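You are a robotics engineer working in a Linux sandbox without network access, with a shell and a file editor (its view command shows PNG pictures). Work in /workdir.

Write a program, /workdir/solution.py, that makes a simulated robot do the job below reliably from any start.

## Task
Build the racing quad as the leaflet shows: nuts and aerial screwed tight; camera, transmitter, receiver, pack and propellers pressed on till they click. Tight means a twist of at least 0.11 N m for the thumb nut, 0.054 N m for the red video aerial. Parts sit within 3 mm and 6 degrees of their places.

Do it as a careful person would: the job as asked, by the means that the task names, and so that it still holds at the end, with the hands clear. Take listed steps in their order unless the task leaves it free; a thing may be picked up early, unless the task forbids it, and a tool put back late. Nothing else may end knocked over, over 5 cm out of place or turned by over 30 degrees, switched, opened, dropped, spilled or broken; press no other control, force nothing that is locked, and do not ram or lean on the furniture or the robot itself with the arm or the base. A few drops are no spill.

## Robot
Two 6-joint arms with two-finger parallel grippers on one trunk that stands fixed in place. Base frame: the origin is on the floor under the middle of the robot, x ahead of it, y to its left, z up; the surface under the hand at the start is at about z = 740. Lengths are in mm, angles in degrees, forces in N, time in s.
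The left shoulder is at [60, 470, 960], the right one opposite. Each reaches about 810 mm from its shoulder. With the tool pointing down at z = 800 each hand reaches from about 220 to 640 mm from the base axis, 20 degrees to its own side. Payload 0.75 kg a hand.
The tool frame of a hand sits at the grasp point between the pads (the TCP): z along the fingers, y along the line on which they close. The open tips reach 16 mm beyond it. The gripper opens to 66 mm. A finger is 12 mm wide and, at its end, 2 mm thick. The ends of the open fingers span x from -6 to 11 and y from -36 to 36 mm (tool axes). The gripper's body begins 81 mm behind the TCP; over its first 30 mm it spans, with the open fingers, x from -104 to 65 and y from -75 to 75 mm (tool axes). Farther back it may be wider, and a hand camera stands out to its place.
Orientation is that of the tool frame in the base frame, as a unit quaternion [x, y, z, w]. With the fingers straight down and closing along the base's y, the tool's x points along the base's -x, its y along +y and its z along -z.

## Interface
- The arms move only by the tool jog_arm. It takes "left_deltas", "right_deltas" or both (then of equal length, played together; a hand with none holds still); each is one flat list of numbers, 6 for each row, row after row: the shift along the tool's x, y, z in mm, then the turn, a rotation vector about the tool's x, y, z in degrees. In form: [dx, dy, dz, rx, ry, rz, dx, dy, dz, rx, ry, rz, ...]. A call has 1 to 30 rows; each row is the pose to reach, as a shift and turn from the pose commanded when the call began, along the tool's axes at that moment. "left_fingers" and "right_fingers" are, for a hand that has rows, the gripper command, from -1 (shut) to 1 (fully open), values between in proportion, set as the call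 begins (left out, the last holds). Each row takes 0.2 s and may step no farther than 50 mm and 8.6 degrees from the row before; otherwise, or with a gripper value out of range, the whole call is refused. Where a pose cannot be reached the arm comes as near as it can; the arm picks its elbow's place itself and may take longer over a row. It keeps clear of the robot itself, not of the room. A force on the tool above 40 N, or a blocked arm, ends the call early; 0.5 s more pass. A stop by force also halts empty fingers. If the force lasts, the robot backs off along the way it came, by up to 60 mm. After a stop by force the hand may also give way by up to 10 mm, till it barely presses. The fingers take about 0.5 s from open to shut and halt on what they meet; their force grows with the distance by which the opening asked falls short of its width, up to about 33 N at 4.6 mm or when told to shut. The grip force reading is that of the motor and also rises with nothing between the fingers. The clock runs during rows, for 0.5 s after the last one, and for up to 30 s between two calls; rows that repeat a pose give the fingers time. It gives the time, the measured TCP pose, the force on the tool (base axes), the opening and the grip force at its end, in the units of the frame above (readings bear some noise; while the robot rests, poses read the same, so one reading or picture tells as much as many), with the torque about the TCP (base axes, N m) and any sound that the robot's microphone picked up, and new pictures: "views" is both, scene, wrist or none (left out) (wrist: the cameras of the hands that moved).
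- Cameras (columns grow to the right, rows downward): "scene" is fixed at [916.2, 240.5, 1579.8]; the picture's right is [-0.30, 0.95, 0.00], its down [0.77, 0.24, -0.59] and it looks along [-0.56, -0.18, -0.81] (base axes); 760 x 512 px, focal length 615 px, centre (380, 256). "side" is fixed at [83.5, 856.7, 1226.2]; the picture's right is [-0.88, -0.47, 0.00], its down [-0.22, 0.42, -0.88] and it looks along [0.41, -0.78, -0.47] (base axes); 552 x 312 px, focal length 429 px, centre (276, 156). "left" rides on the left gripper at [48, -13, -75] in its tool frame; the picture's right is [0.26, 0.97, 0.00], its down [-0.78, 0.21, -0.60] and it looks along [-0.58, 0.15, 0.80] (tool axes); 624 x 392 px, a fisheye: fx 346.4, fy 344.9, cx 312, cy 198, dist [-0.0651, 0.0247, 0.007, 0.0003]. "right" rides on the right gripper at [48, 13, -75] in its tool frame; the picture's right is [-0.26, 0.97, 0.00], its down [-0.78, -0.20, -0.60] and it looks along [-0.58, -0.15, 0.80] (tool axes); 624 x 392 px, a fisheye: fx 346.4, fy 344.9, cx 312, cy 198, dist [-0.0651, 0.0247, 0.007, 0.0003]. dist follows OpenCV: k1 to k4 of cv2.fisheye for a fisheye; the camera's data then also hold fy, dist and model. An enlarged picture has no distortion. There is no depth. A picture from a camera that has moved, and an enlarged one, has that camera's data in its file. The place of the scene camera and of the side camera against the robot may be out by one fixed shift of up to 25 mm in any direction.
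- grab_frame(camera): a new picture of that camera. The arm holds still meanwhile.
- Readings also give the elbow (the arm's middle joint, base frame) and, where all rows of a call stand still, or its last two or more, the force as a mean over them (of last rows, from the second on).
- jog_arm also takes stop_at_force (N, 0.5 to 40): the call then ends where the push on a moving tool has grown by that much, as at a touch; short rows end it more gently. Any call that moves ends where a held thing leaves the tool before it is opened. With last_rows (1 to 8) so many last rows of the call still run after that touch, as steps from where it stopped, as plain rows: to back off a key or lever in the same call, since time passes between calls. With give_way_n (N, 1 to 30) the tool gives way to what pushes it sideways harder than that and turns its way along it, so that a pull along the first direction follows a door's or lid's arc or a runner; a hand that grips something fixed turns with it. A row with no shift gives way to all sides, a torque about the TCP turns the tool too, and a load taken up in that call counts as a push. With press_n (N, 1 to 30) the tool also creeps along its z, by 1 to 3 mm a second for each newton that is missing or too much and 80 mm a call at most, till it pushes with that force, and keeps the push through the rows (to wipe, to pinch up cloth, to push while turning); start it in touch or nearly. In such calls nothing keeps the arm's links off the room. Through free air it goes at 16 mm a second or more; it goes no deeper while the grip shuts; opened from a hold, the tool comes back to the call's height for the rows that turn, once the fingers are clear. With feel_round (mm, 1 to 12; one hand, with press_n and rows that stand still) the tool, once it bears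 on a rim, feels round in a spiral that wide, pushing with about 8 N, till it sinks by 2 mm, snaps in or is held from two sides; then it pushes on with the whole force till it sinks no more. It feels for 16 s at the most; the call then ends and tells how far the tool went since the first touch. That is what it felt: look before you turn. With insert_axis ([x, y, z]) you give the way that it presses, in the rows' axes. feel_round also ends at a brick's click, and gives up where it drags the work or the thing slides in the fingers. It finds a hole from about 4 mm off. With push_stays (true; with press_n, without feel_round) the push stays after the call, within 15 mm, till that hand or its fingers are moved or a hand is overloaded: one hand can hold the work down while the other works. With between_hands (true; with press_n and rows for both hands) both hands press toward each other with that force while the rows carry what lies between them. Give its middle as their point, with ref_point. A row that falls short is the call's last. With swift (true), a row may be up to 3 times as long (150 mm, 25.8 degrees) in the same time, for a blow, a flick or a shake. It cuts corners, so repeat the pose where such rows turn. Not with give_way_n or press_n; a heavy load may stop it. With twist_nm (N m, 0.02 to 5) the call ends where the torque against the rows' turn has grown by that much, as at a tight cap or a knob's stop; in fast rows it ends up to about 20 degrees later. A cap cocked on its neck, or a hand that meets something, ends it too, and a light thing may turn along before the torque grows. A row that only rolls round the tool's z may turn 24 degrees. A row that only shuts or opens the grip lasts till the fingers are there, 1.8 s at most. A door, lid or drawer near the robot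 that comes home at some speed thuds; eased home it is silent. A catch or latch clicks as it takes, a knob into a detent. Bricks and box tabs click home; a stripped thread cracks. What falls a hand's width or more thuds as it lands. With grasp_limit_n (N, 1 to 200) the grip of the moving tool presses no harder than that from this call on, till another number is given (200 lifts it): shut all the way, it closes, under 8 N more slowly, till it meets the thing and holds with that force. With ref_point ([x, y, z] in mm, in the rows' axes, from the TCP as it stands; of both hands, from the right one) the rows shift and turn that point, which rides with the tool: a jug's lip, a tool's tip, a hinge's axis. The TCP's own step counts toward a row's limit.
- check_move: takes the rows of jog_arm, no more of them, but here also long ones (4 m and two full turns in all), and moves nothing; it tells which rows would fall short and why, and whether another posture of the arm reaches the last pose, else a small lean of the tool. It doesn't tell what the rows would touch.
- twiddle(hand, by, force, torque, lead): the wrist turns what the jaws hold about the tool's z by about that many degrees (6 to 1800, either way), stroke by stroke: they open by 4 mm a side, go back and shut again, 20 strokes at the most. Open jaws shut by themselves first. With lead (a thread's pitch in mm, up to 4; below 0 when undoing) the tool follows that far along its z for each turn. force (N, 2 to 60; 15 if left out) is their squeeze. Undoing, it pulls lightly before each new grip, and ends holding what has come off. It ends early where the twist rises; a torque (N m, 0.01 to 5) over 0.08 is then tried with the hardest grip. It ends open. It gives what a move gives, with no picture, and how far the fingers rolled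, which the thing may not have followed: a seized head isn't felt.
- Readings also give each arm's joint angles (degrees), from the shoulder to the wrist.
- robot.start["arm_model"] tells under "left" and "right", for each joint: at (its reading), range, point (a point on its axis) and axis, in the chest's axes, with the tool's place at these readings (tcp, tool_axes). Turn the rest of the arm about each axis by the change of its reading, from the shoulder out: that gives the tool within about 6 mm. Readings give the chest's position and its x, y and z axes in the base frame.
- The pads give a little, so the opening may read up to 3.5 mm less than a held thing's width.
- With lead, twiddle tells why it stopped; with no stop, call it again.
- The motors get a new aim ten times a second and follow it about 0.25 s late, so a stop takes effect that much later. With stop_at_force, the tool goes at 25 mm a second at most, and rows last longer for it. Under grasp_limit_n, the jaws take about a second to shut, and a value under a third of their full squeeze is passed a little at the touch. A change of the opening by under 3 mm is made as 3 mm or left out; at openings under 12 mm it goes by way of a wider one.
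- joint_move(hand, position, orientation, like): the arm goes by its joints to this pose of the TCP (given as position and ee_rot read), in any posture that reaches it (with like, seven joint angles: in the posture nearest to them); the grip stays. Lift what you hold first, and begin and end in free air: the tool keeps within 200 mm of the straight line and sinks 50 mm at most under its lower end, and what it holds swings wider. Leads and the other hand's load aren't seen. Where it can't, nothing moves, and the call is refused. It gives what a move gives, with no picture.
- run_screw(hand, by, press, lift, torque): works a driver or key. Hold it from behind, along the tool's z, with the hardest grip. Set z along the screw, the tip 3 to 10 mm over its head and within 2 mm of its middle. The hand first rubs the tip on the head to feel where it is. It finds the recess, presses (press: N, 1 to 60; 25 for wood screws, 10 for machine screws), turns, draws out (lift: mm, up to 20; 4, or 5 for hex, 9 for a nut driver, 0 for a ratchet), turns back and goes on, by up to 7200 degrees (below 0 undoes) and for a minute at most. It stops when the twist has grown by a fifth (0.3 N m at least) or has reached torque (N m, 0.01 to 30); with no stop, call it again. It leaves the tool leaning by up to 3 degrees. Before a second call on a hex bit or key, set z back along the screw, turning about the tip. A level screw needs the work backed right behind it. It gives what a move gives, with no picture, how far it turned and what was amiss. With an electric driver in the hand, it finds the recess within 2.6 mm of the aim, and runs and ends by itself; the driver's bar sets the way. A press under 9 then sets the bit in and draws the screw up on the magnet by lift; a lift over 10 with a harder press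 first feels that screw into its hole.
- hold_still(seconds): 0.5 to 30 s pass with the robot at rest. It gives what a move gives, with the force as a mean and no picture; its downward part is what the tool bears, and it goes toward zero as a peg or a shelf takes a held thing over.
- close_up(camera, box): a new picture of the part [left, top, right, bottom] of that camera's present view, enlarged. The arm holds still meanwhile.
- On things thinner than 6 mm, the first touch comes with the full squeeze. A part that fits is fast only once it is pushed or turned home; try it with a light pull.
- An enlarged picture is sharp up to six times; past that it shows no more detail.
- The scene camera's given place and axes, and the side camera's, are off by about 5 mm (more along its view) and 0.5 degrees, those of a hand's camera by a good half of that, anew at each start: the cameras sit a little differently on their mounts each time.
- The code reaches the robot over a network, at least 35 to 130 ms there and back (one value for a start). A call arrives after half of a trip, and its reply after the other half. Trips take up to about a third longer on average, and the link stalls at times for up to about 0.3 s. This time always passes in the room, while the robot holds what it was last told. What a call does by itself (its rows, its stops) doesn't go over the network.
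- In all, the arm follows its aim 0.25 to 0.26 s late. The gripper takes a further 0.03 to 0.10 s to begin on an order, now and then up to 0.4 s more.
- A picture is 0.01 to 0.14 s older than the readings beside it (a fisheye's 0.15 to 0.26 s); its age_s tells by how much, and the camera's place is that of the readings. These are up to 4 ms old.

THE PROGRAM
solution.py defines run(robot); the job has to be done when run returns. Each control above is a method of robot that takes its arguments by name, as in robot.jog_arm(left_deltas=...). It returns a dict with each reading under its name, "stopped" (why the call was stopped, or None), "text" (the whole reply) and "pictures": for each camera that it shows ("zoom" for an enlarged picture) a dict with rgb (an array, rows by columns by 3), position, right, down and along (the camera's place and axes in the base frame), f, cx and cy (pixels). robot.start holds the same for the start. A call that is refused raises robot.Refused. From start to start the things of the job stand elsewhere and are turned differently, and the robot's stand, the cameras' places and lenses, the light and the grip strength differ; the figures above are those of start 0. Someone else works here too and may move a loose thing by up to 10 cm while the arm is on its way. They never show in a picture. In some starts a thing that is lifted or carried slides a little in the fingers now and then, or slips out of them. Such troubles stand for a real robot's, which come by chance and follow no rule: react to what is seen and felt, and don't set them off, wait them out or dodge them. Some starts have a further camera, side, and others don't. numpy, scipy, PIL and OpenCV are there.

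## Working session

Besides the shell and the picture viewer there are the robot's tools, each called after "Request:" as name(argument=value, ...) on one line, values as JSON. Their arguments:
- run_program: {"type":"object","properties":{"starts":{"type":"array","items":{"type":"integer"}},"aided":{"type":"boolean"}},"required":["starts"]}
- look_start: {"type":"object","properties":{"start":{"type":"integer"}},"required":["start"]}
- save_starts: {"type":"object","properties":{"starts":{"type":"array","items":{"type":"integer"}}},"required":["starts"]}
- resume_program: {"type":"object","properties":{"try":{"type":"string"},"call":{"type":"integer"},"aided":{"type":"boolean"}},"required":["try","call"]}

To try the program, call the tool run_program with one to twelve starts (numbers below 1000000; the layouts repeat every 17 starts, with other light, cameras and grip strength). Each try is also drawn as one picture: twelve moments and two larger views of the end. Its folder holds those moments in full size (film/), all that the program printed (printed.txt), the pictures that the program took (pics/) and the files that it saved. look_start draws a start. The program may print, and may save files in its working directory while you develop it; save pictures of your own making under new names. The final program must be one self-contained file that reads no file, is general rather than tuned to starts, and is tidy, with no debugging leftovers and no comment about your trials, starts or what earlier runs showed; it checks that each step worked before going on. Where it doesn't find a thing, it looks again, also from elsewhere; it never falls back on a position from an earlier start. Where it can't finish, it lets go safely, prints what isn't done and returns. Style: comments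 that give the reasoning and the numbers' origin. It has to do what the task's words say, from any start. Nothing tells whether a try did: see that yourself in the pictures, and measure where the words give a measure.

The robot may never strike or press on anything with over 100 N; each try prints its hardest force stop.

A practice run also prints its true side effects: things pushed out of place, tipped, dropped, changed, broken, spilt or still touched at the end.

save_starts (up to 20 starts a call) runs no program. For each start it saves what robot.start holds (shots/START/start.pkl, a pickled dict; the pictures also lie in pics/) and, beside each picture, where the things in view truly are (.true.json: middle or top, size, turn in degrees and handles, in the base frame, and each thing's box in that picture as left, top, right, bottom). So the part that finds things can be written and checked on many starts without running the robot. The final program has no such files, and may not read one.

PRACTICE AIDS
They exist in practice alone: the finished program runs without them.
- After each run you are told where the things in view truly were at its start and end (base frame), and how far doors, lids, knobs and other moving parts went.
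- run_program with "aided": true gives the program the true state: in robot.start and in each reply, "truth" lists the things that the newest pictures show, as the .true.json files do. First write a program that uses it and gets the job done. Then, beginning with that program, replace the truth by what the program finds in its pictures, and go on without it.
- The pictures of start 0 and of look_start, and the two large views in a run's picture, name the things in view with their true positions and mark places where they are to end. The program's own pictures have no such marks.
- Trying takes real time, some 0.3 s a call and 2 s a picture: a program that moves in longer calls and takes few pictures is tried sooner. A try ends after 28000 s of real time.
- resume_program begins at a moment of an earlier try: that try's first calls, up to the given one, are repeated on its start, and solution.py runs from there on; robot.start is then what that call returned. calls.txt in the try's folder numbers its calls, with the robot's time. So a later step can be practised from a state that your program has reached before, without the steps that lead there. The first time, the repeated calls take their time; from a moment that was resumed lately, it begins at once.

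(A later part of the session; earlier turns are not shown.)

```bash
    share = min(1.0, 1.6 * most / max(len(index), 1))
    index = index[:int(1.6 * most)]
    points = shape.edge_points[index]
    index = index[~shape.hides(points, eye)]
    points, along, out = shape.edge_points[index], shape.edge_along[index], shape.edge_out[index]
    # A rounded edge shows its rim where the line of sight grazes it.
    graze = unit(np.cross(along, eye - points))
    graze *= np.where((graze * out).sum(1) < 0, -1, 1)[:, None]
    bulge = np.where(rim[index, None], graze, out)
    points = apply(T, points + shape.edge_bevel[index, None] * (bulge - 2 ** 0.5 * out))
    seen = picture.shows(points, others)
    index, points = index[seen], points[seen]
    normals = graze[seen] @ T[:3, :3].T
    pixels, depths = picture.project(points)
    across = normals @ picture.camera[:3, :2]
    stretch = picture.f / depths / np.maximum(np.linalg.norm(across, axis=1), 1e-6)
    foreshortening = np.linalg.norm(np.cross(along[seen], unit(eye - shape.edge_points[index])), axis=1)
    face = np.argmax(facing[:, index], axis=0)
    return dict(index=index, points=points, normals=normals, pixels=pixels, across=unit(across),
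                scale=stretch, length=shape.edge_length[index] * foreshortening / share,
                colour=shape.edge_colours[face, index], crease=~(rim | shape.edge_printed)[index])


def edges_near(picture, line, reach):
    """Up to four edges of the picture across each outline point: offsets in mm and merits."""
    scale = float(np.median(line["scale"]))
    pixels = float(np.clip(reach * scale, 3, 90))
    blur = 1.0 if pixels < 16 else 2.0
    steps = np.arange(-int(pixels / blur) - 1, int(pixels / blur) + 2) * blur
    across = line["across"][:, None]
    strength = picture.edge_strength(line["pixels"][:, None] + steps[:, None] * across, across, blur)
    before, here, after = strength[:, :-2], strength[:, 1:-1], strength[:, 2:]
    peaks = np.where((here > before) & (here >= after), here, 0)
    best = np.argsort(-peaks / (1 + np.abs(steps[1:-1]) / pixels), axis=1)[:, :4]
    before, here, after, peaks = (np.take_along_axis(a, best, 1) for a in (before, here, after, peaks))
    offset = steps[1:-1][best] + blur * np.clip(
        0.5 * (before - after) / np.minimum(before - 2 * here + after, -1e-9), -0.5, 0.5)
    # An edge is the likelier ours, the more its inner side has our colour and its outer has not.
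    aside = np.clip(0.6 * scale, 2, 4)
    colour = line["colour"][:, None]
    inner, outer = (likeness(picture.colour_at(
        line["pixels"][:, None] + (offset + d)[..., None] * across), colour) for d in (-aside, aside))
    rim = TELLING[colour] & ~line["crease"][:, None]
    merit = peaks ** 2 / (peaks ** 2 + 0.07 ** 2) * (0.2 + 0.8 * inner) * (1 - 0.4 * outer * rim)
    return offset / line["scale"][:, None], merit


class Fit:
    """A fitted pose, how well its edges and colours agree, and how sure it is."""

    def __init__(self, T, edges=0.0, length=0.0, colours=0.0, area=0.0, information=None):
        self.T, self.edges, self.length = T, edges, length
        self.colours, self.area, self.information = colours, area, information

    @property
    def score(self):
        """The evidence for the pose: agreeing edge length and area count, the rest counts against."""
        return self.length * (self.edges - 0.3) + 0.15 * self.area * (self.colours - 0.55)


def belief(turn, move, R=None):
    """The information of a pose known to these degrees and mm about and along the axes R."""
    R = np.eye(3) if R is None else R
    information = np.zeros((6, 6))
    information[:3, :3] = R @ np.diag(np.radians(np.ones(3) * turn) ** -2.0) @ R.T
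    information[3:, 3:] = R @ np.diag((np.ones(3) * move) ** -2.0) @ R.T
    return information


def edge_equations(picture, line, offset, merit, centre, step, width):
    """Weights and residuals of the edges once the pose has made a step (turn, move)."""
    J = np.c_[np.cross(line["points"] - centre, line["normals"]), line["normals"]]
    miss = offset - (J @ step)[:, None]
    pull = merit * np.exp(-0.5 * (miss / width) ** 2)
    pull /= pull.sum(1, keepdims=True) + 0.25
    # Errors of the model and of the edge run on along some 8 mm, so count that as one reading.
    noise = np.hypot(0.12, 0.5 / line["scale"]) + 0.15 * width + 0.15 * line["crease"]
    weight = pull * (line["length"] / 8 / noise ** 2)[:, None]
    return J, weight.sum(1), (weight * offset).sum(1)


def fit(shape, T, pictures, prior, reach=4.0, others=(), most=500, only=None, finest=0.0):
    """Move the shape from T, held back by the prior, till its edges lie on those of the pictures.

    It looks 'reach' mm to either side at first, and half as far in each further round.
    """
    first, anchor = T, apply(T, shape.centre)
    information = prior
    while True:
        centre = apply(T, shape.centre)
        lines = [(p, outline(shape, T, p, others, most, only)) for p in pictures]
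        lines = [(p, line, *edges_near(p, line, reach)) for p, line in lines if len(line["index"]) > 5]
        if not lines:
            return Fit(T, information=prior)
        pixel = 1 / max(np.median(line["scale"]) for _, line, _, _ in lines)
        least = max(0.25, 0.9 * pixel, finest)
        gone = np.r_[log_rot(T[:3, :3] @ first[:3, :3].T), centre - anchor]
        step = np.zeros(6)
        for width in np.maximum(reach * np.array([0.6, 0.5, 0.4, 0.33, 0.27, 0.22, 0.2]), least):
            information, pull = prior.copy(), -prior @ gone
            for p, line, offset, merit in lines:
                J, weight, target = edge_equations(p, line, offset, merit, centre, step, width)
                information += J.T @ (J * weight[:, None])
                pull += J.T @ target
            step = np.linalg.solve(information, pull)
        T = shift(step[3:]) @ about(centre, exp_rot(step[:3])) @ T
        if reach <= 3.2 * least:
            return judge(shape, T, pictures, others, most, only, information)
        reach = max(reach / 2, 3 * least)


def judge(shape, T, pictures, others=(), most=500, only=None, information=None):
    """How much of the shape's outline and colour the pictures bear out at this pose."""
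    length = found = area = agreeing = 0.0
    for picture in pictures:
        line = outline(shape, T, picture, others, most, only)
        if len(line["index"]) <= 5:
            continue
        width = max(0.35, 0.9 / np.median(line["scale"]))
        offset, merit = edges_near(picture, line, 2.5 * width)
        support = np.minimum(1.5 * merit, 1) * np.exp(-0.5 * (offset / width) ** 2)
        weight = line["length"] * np.where(line["crease"], 0.5, 1)
        length, found = length + weight.sum(), found + weight @ support.max(1)
        eye = apply(inv(T), picture.camera[:3, 3])
        points, colours = shape.face_points[:most], shape.face_colours[:most]
        facing = (shape.face_normals[:most] * unit(eye - points)).sum(1)
        seen = (facing > 0.1) & TELLING[colours]
        seen[seen] = ~shape.hides(points[seen], eye)
        seen[seen] = picture.shows(apply(T, points[seen]), others)
        if seen.any():
            like = likeness(picture.colour_at(picture.project(apply(T, points[seen]))[0]), colours[seen])
            weight = facing[seen] * shape.face_area * len(shape.face_points) / len(points)
            area, agreeing = area + weight.sum(), agreeing + weight @ like
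    return Fit(T, found / max(length, 1e-6), length, agreeing / max(area, 1e-6), area, information)


E
cat > dev/lib.py <<'E'
import os,sys,glob,pickle,json,time
os.environ['OMP_NUM_THREADS']='1';os.environ['OPENBLAS_NUM_THREADS']='1'
sys.path.insert(0,'/workdir');sys.path.insert(0,'/workdir/dev')
for _f in sorted(glob.glob('/workdir/src/*.py')): exec(compile(open(_f).read(),_f,'exec'))
np.set_printoptions(precision=2,suppress=True,linewidth=200)
from mont import mont
def draw(pic,items,others=(),im=None,crop=None,size=None):
    """items: [(shape,T)] -> BGR picture with outline points (green found, red not)"""
    im=pic.rgb[:,:,::-1].copy() if im is None else im;allp=[]
    for sh,T in items:
        l=outline(sh,T,pic,others,900)
        if len(l['index'])<6: continue
        w=max(.35,.9/np.median(l['scale']));o,m=edges_near(pic,l,2.5*w);s=(np.minimum(1.5*m,1)*np.exp(-.5*(o/w)**2)).max(1)
        for p,k in zip(l['pixels'],s): cv2.circle(im,(int(p[0]*16),int(p[1]*16)),14,(0,255,0) if k>.4 else (255,0,255),-1,cv2.LINE_AA,4)
        allp.append(l['pixels'])
    if crop and allp:
        P=np.concatenate(allp);c=(P.min(0)+P.max(0))/2;h=min(311,(P.max(0)-P.min(0)).max()/2+15);c=np.clip(c,h,623-h)
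        im=im[int(c[1]-h):int(c[1]+h),int(c[0]-h):int(c[0]+h)]
    if size: im=cv2.resize(im,(size,size),interpolation=cv2.INTER_AREA if im.shape[0]>size else cv2.INTER_CUBIC)
    return im
def err(A,B): return np.r_[np.degrees(log_rot(A[:3,:3]@B[:3,:3].T)),A[:3,3]-B[:3,3]]
E
cat > dev/views3.py <<'E'
import sys;sys.path.insert(0,'dev')
src=open('dev/cal1.py').read();exec(src[:src.index("for name,sig in")])
sig=np.r_[[3]*6,[.5]*4,[.4]*3,[2]*3,[5]*3,[.5]*2,[.01]*6]
XS={h:fit([d for d in out[3] if d['h']==h and d['tag']=='grid'],sig,(0,10))[0] for h in ('left','right')}
V=[]
for l in pickle.load(open('runs/007_start3/log.pkl','rb'))+pickle.load(open('runs/006_start3/log.pkl','rb')):
    if l['k']!='pic' or l['tag'] in('side','back'): continue
    d=dict(l['pic']);R,c=campose(d);R,c=model(XS[l['h']],dict(l,Rc=R,c=c));g=False
    try:
        o=gridpose(d,R,c,20.,span=1.5,origin=(0,10))
        if o and o[2]['frac']>.5 and min(o[2]['n'])>700 and np.linalg.norm(o[1]-c)<6: R,c=o[:2];g=True
    except Exception: pass
    d.update(R=R,c=c,grid=g,h=l['h'],tag=l['tag']);V.append(d)
print([(i,v['tag'],v['grid']) for i,v in enumerate(V) if not v['grid']],len(V))
pickle.dump(V,open('dev/views3.pkl','wb'))
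E
python3 dev/views3.py
cat > dev/dims.py <<'E'
exec(open('/workdir/dev/lib.py').read())
import ast,re
V0=pickle.load(open('dev/views0.pkl','rb'));V3=pickle.load(open('dev/views3.pkl','rb'))
def pics(V,idx): return [Picture(V[i],pose(V[i]['R'],V[i]['c'])) for i in idx if V[i]]
def place(shape,R,centre): return pose(R,np.array(centre)-R@shape.centre)
Rz=lambda a:rot(Z,a)
SETS={
'base_plate':[(pics(V0,[0,1,2,3,4,5,73,74,75,76]),None,pose(None,(480.3,100,758)))],
'motor_arm':[(pics(V0,range(12,18)),Rz(3)@rot(Y,-5),(392,291,765)),(pics(V0,range(18,24)),Rz(-90),(446,396,768)),(pics(V3,range(18,24)),Rz(-90)@rot(X,-99),(290,305,750))],
'speed_controller':[(pics(V3,range(12,18)),Rz(-53+90),(505,64,753)),(pics(V0,range(36,42)),Rz(180)@rot(Y,13),(317,107,750))],
'flight_controller':[(pics(V0,range(6,12)),Rz(-171+90),(519,207,753))],
'nose_camera':[(pics(V0,range(30,36)),Rz(158+90),(308,428,752)),(pics(V3,range(24,30)),None,(329,-108,758))],
'transmitter':[(pics(V0,range(48,54)),None,(370,16,760)),(pics(V3,range(6,12)),None,(434,140,760))],
'top_plate':[(pics(V0,range(24,30)),Rz(90),(570,404,763))],
'thumb_nut':[(pics(V0,range(42,48)),Rz(0),(594,180,754.5)),(pics(V3,range(24,30)),Rz(0),(371,-120,754.5))],
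'race_pack':[(pics(V0,range(54,60)),Rz(-173+90),(523,-15,762))],
'receiver':[(pics(V3,range(0,6)),Rz(-166),(508,160,755.5))],
'aerial':[(pics(V0,range(66,72)),Rz(0),(560,-170,786))],
'propeller':[(pics(V0,range(60,66)),Rz(0),(444,-210.5,763))],
}
SRC=open('src/c_models.py').read()
def fsrc(name):
    a=SRC.index('def '+name+'(');b=SRC.index('\n\n\n',a);return SRC[a:b]
def literals(s): return sorted(set(re.findall(r'(?<![\w.])\d+\.\d+',re.sub(r'bevel=[\d.]+|, [\d.]+\)$','',s))),key=float)
def build(name,vals,light=False,extra=''):
    s=re.sub(r'(?<![\w.=])\d+\.\d+|(?<=top=)\d+\.\d+',lambda m:repr(float(vals.get(m.group(0),m.group(0)))),extra+'\n\n'+fsrc(name))
    g=dict(globals())
    if light:
        class S(Shape):
            def _sample_edges(s,step): pass
            def _sample_faces(s,step): pass
        g['Shape']=S
    exec(s,g);return g[name](*(('purple',-1) if name=='propeller' else ()))
def tune(name,sets=None,rounds=5,show=6,sig=1.5,campr=(.15,.35)):
    extra=fsrc('grommets') if 'controller' in name else ''
    keys=literals(extra+'\n'+fsrc(name));vals={k:float(k) for k in keys};sh=build(name,vals,extra=extra);S=[]
    for P,R,c in sets or SETS[name]:
        if R is None and np.shape(c)==(4,4): T=c
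        elif R is None:
            F=[fit(sh,place(sh,Rz(a)@B,c),P[:3],belief(10,3),4,most=150) for B in ([rot(Y,-90)] if name=='transmitter' else [rot(X,90),rot(X,-90)]) for a in range(0,360,30)]
            T=max(F,key=lambda f:f.score).T
        else: T=place(sh,R,c)
        T=fit(sh,T,P,belief(3,2),4).T;S.append([P,T,[T.copy() for p in P]])
    for rd in range(rounds):
        reach=(3,2,1.5,1,1,1,1)[rd];sh=build(name,vals,extra=extra);t0=sh.edge_table();D=[]
        for k in keys:
            t=build(name,{**vals,k:vals[k]+1e-4},True,extra).edge_table();D.append((t-t0)[:,:6]/1e-4 if t.shape==t0.shape else 0*t0[:,:6])
        D=np.array(D);nk=len(keys);nv=sum(len(s[0]) for s in S);N=nk+6*len(S)+6*nv
        H=np.zeros((N,N));g=np.zeros(N);H[:nk,:nk]=np.eye(nk)/sig**2;g[:nk]=[(float(k)-vals[k])/sig**2 for k in keys];o=nk+6*len(S)
        for si,(P,T,Ts) in enumerate(S):
            a=slice(nk+6*si,nk+6*si+6);H[a,a]+=belief(30,30)
            for p,Tv in zip(P,Ts):
                b=slice(o,o+6);o+=6;cen=apply(Tv,sh.centre);B=belief(*campr);e=np.r_[log_rot(Tv[:3,:3]@T[:3,:3].T),cen-apply(T,sh.centre)]
                H[a,a]+=B;H[b,b]+=B;H[a,b]-=B;H[b,a]-=B;g[a]+=B@e;g[b]-=B@e
                l=outline(sh,Tv,p,(),2000)
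                if len(l['index'])<6: continue
                off,m=edges_near(p,l,reach);J,w,tg=edge_equations(p,l,off,m,cen,np.zeros(6),max(.25,reach*.35))
                r=sh.edge_row[l['index']];u=sh.edge_share[l['index']][None,:,None];dP=(D[:,r,:3]*(1-u)+D[:,r,3:]*u)@Tv[:3,:3].T
                A=np.zeros((len(w),N));A[:,:nk]=(dP*l['normals']).sum(2).T;A[:,b]=J;H+=A.T@(A*w[:,None]);g+=A.T@tg
        x=np.linalg.solve(H,g)
        for i,k in enumerate(keys): vals[k]+=x[i]
        mv=lambda T,s:shift(s[3:])@about(apply(T,sh.centre),exp_rot(s[:3]))@T;o=nk+6*len(S)
        for si,s in enumerate(S):
            s[1]=mv(s[1],x[nk+6*si:nk+6*si+6])
            for i in range(len(s[2])): s[2][i]=mv(s[2][i],x[o:o+6]);o+=6
    sd=np.sqrt(np.diag(np.linalg.inv(H)));sh=build(name,vals,extra=extra)
    print(name,' '.join(f'{k}>{vals[k]:.2f}'+('?' if sd[i]>.3 else '') for i,k in enumerate(keys)))
    for P,T,Ts in S:
        J=[judge(sh,t,[p]) for p,t in zip(P,Ts)];print('   ',T[:3,3],T[:3,2],np.array([j.edges for j in J]),np.array([j.colours for j in J]))
    return [draw(p,[(sh,t)],crop=True,size=400) for P,T,Ts in S for p,t in zip(P,Ts)]
if __name__=='__main__':
    ims=[]
    for n in sys.argv[1:]:
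        n,k=(n.split(':')+['1,2'])[:2];I=tune(n);ims+=[I[int(i)] for i in k.split(',')]
    mont(ims,'pics/m.png',4)
E
time python3 dev/dims.py base_plate:1,2,3,7 motor_arm:1,7,12,13 speed_controller:1,3 flight_controller
```

```text
[(16, 'esc', False), (18, 'armside', False), (19, 'armside', False), (21, 'armside', False)] 46
base_plate 0.6>0.60 1.0>-0.05 1.2>1.14 1.5>1.69 2.0>2.03 2.4>2.48 3.0>0.98 3.25>2.95 4.0>2.87 4.2>4.33 7.0>6.86 7.01>6.88 8.0>6.07 8.01>9.26 8.02>7.05 9.8>9.95 9.81>9.98 10.0>9.96 11.3>11.26 12.0>11.96 12.3>12.27 15.25>15.30 21.0>21.05 27.0>27.16 28.5>28.34 29.0>29.77 35.0>35.26 35.5>35.80 36.0>34.89? 36.5>36.36 43.5>43.69 48.5>48.15 49.0>49.47 51.0>51.00 54.5>54.31 67.5>67.35 73.5>72.42 82.0>82.62 88.0>88.69 88.5>89.00 90.5>91.05
    [480.16 100.17 757.87] [-0. -0.  1.] [0.63 0.6  0.62 0.58 0.61 0.61 0.59 0.62 0.56 0.6 ] [0.93 0.95 0.97 0.93 0.94 0.97 0.96 0.95 0.93 0.95]
motor_arm 0.3>0.25 0.8>0.77 2.0>1.54 2.2>1.61 2.21>2.11 5.0>5.02 6.4>6.57 6.5>7.65 6.51>6.62 6.9>6.64 7.0>6.28 7.0001>8.42 8.0>8.78 9.0>7.69 9.01>8.39? 11.0>11.21? 12.5>12.08 12.51>12.10 14.0>14.15 16.0>17.45 18.7>18.51 20.0>22.17 28.0>28.38 28.5>28.72 30.0>30.31 44.5>44.84 54.5>54.46 95.5>94.86
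    [342.6  288.97 749.85] [-0.09 -0.    1.  ] [0.72 0.75 0.8  0.82 0.83 0.8 ] [0.61 0.8  0.8  0.82 0.77 0.86]
    [445.96 447.64 757.82] [-0.  0.  1.] [0.68 0.77 0.77 0.82 0.76 0.77] [0.64 0.83 0.78 0.83 0.83 0.82]
    [280.89 355.17 751.05] [ 1.   -0.    0.04] [0.12 0.08 0.13 0.16 0.1  0.09] [0.14 0.25 0.09 0.09 0.07 0.11]
speed_controller 1.0>1.22 2.2>2.15 3.7>4.16 4.0>3.94 5.3>5.46 8.0>8.02 8.5>8.54 8.9>8.89 9.0>9.57 9.01>8.61 19.0>18.99 21.0>21.07 33.0>33.14
    [500.3   60.57 748.47] [-0.  0.  1.] [0.75 0.79 0.72 0.76 0.08 0.74] [0.86 0.79 0.82 0.79 0.13 0.83]
    [324.04 107.56 746.84] [-0.22  0.    0.97] [0.84 0.77 0.73 0.7  0.74 0.83] [0.84 0.81 0.79 0.85 0.81 0.83]
flight_controller 2.0>2.06 2.2>2.17 3.7>3.51 4.0>3.97 5.3>5.00 5.5>5.39 6.0>6.13 6.01>6.09 6.5>5.95 8.0>8.02 8.9>8.61 9.0>9.07 10.0>10.07 12.0>11.89 15.0>15.05 18.5>18.64 21.0>21.06 21.01>21.12
    [519.45 207.58 748.99] [-0. -0.  1.] [0.89 0.86 0.86 0.85 0.92 0.86] [0.93 0.94 0.93 0.89 0.91 0.9 ]
real	0m12.375s
user	0m11.565s
sys	0m0.775s
```

View /workdir/pics/m.png

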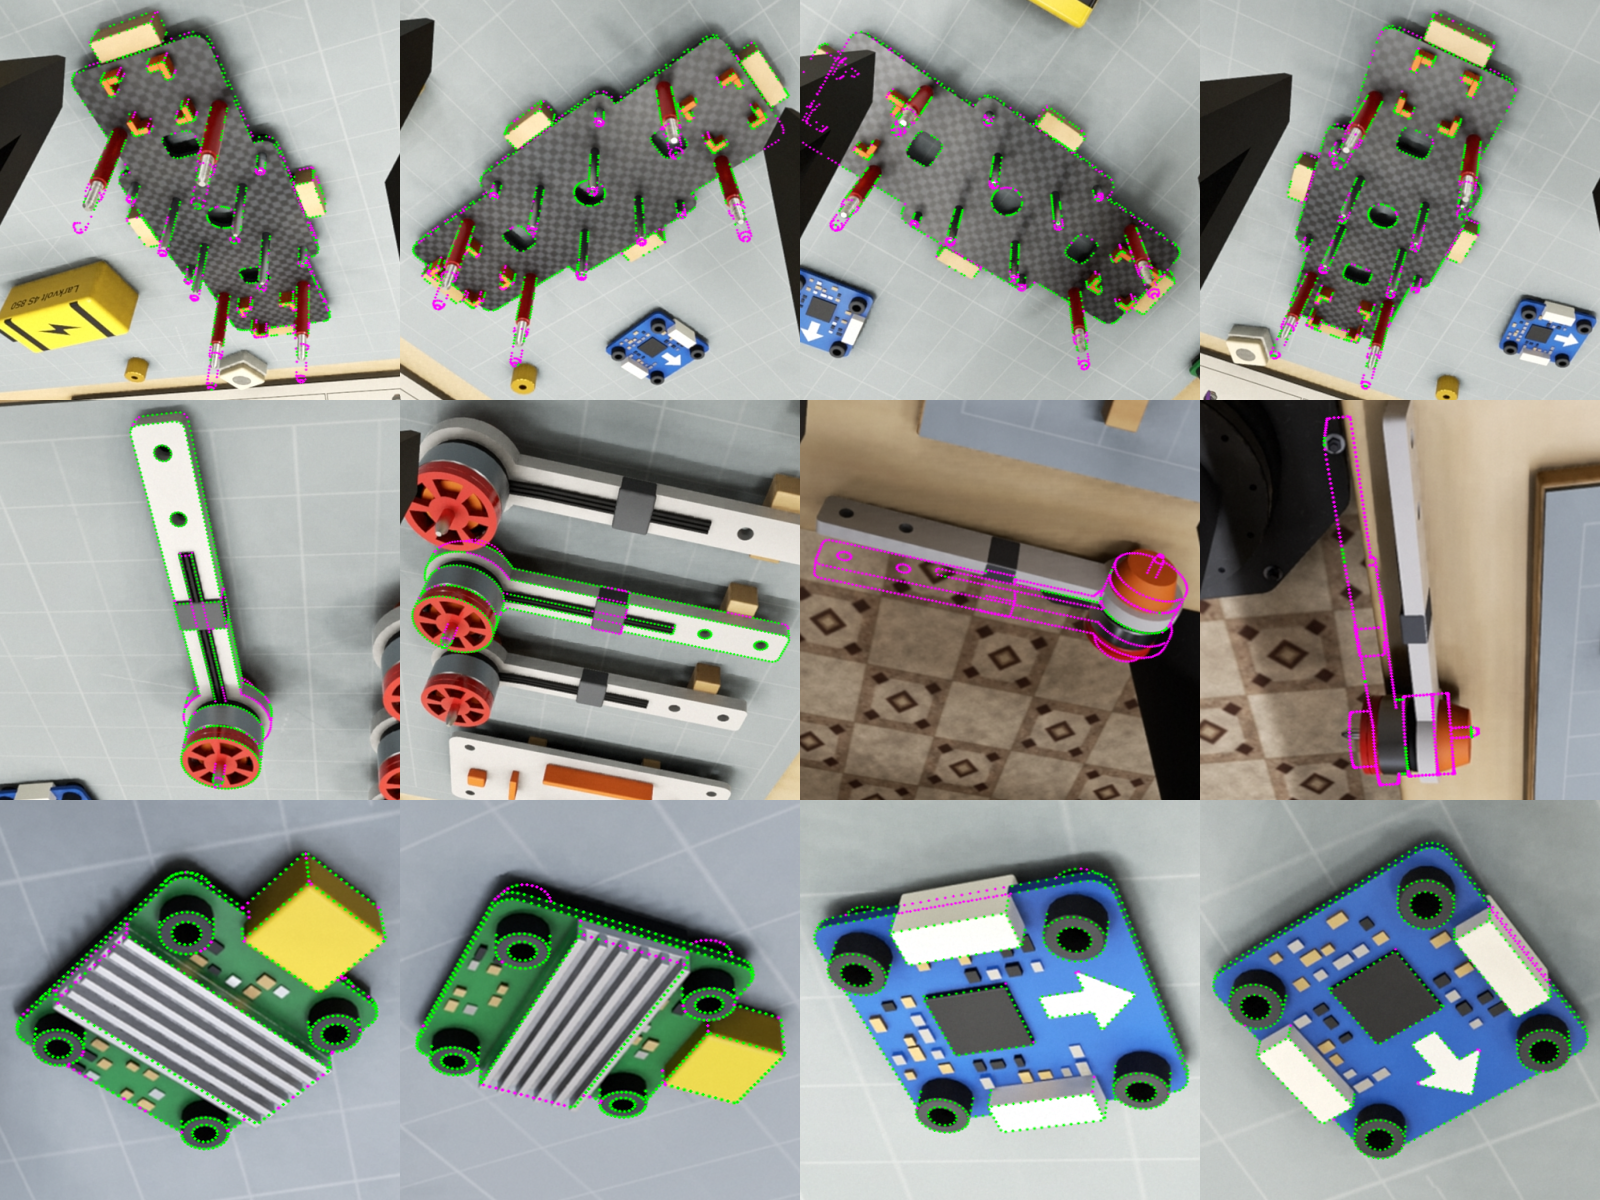

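```bash
cd /workdir && ls -la . src dev && wc -l src/*.py dev/*.py
```

```text
.:
total 52
drwxr-xr-x  8 agent agent 4096 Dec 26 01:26 .
drwxr-xr-x 22 root  root  4096 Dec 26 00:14 ..
drwxr-xr-x  2 agent agent 4096 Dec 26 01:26 dev
-rw-r--r--  1 agent agent  724 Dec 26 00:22 mont.py
drwxr-xr-x  2 agent agent 4096 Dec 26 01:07 pics
drwxr-xr-x 16 agent agent 4096 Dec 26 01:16 runs
drwxr-xr-x 19 agent agent 4096 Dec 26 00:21 shots
-rw-r--r--  1 agent agent 4525 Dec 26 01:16 solution.py
drwxr-xr-x  2 agent agent 4096 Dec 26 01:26 src
drwxr-xr-x  3 agent agent 4096 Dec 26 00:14 start0
-rw-r--r--  1 agent agent  236 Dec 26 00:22 truth.py

dev:
total 137184
drwxr-xr-x 2 agent agent     4096 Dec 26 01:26 .
drwxr-xr-x 8 agent agent     4096 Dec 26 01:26 ..
-rw-r--r-- 1 agent agent     1978 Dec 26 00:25 base0.py
-rw-r--r-- 1 agent agent     3347 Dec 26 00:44 base1.py
-rw-r--r-- 1 agent agent   167327 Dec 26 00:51 cal0.pkl
-rw-r--r-- 1 agent agent      862 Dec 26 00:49 cal0.py
-rw-r--r-- 1 agent agent     2750 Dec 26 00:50 cal1.py
-rw-r--r-- 1 agent agent     4974 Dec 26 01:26 dims.py
-rw-r--r-- 1 agent agent     4197 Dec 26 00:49 grid0.py
-rw-r--r-- 1 agent agent       93 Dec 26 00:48 id.py
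-rw-r--r-- 1 agent agent     1257 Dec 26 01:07 idlib.py
-rw-r--r-- 1 agent agent      798 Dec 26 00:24 kin0.py
-rw-r--r-- 1 agent agent     1365 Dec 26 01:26 lib.py
-rw-r--r-- 1 agent agent      780 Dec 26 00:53 ortho.py
-rw-r--r-- 1 agent agent 86474069 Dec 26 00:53 views0.pkl
-rw-r--r-- 1 agent agent     1155 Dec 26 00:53 views0.py
-rw-r--r-- 1 agent agent 53759182 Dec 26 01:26 views3.pkl
-rw-r--r-- 1 agent agent      909 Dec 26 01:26 views3.py

src:
total 48
drwxr-xr-x 2 agent agent  4096 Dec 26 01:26 .
drwxr-xr-x 8 agent agent  4096 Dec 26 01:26 ..
-rw-r--r-- 1 agent agent  2096 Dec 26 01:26 a_geom.py
-rw-r--r-- 1 agent agent  9708 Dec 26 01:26 b_shape.py
-rw-r--r-- 1 agent agent  6216 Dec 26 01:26 c_models.py
-rw-r--r-- 1 agent agent 13067 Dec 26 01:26 d_vision.py
   90 src/a_geom.py
  194 src/b_shape.py
  134 src/c_models.py
  247 src/d_vision.py
   35 dev/base0.py
   61 dev/base1.py
   18 dev/cal0.py
   52 dev/cal1.py
   75 dev/dims.py
   81 dev/grid0.py
    4 dev/id.py
   23 dev/idlib.py
   17 dev/kin0.py
   21 dev/lib.py
   11 dev/ortho.py
   20 dev/views0.py
   15 dev/views3.py
 1098 total
```

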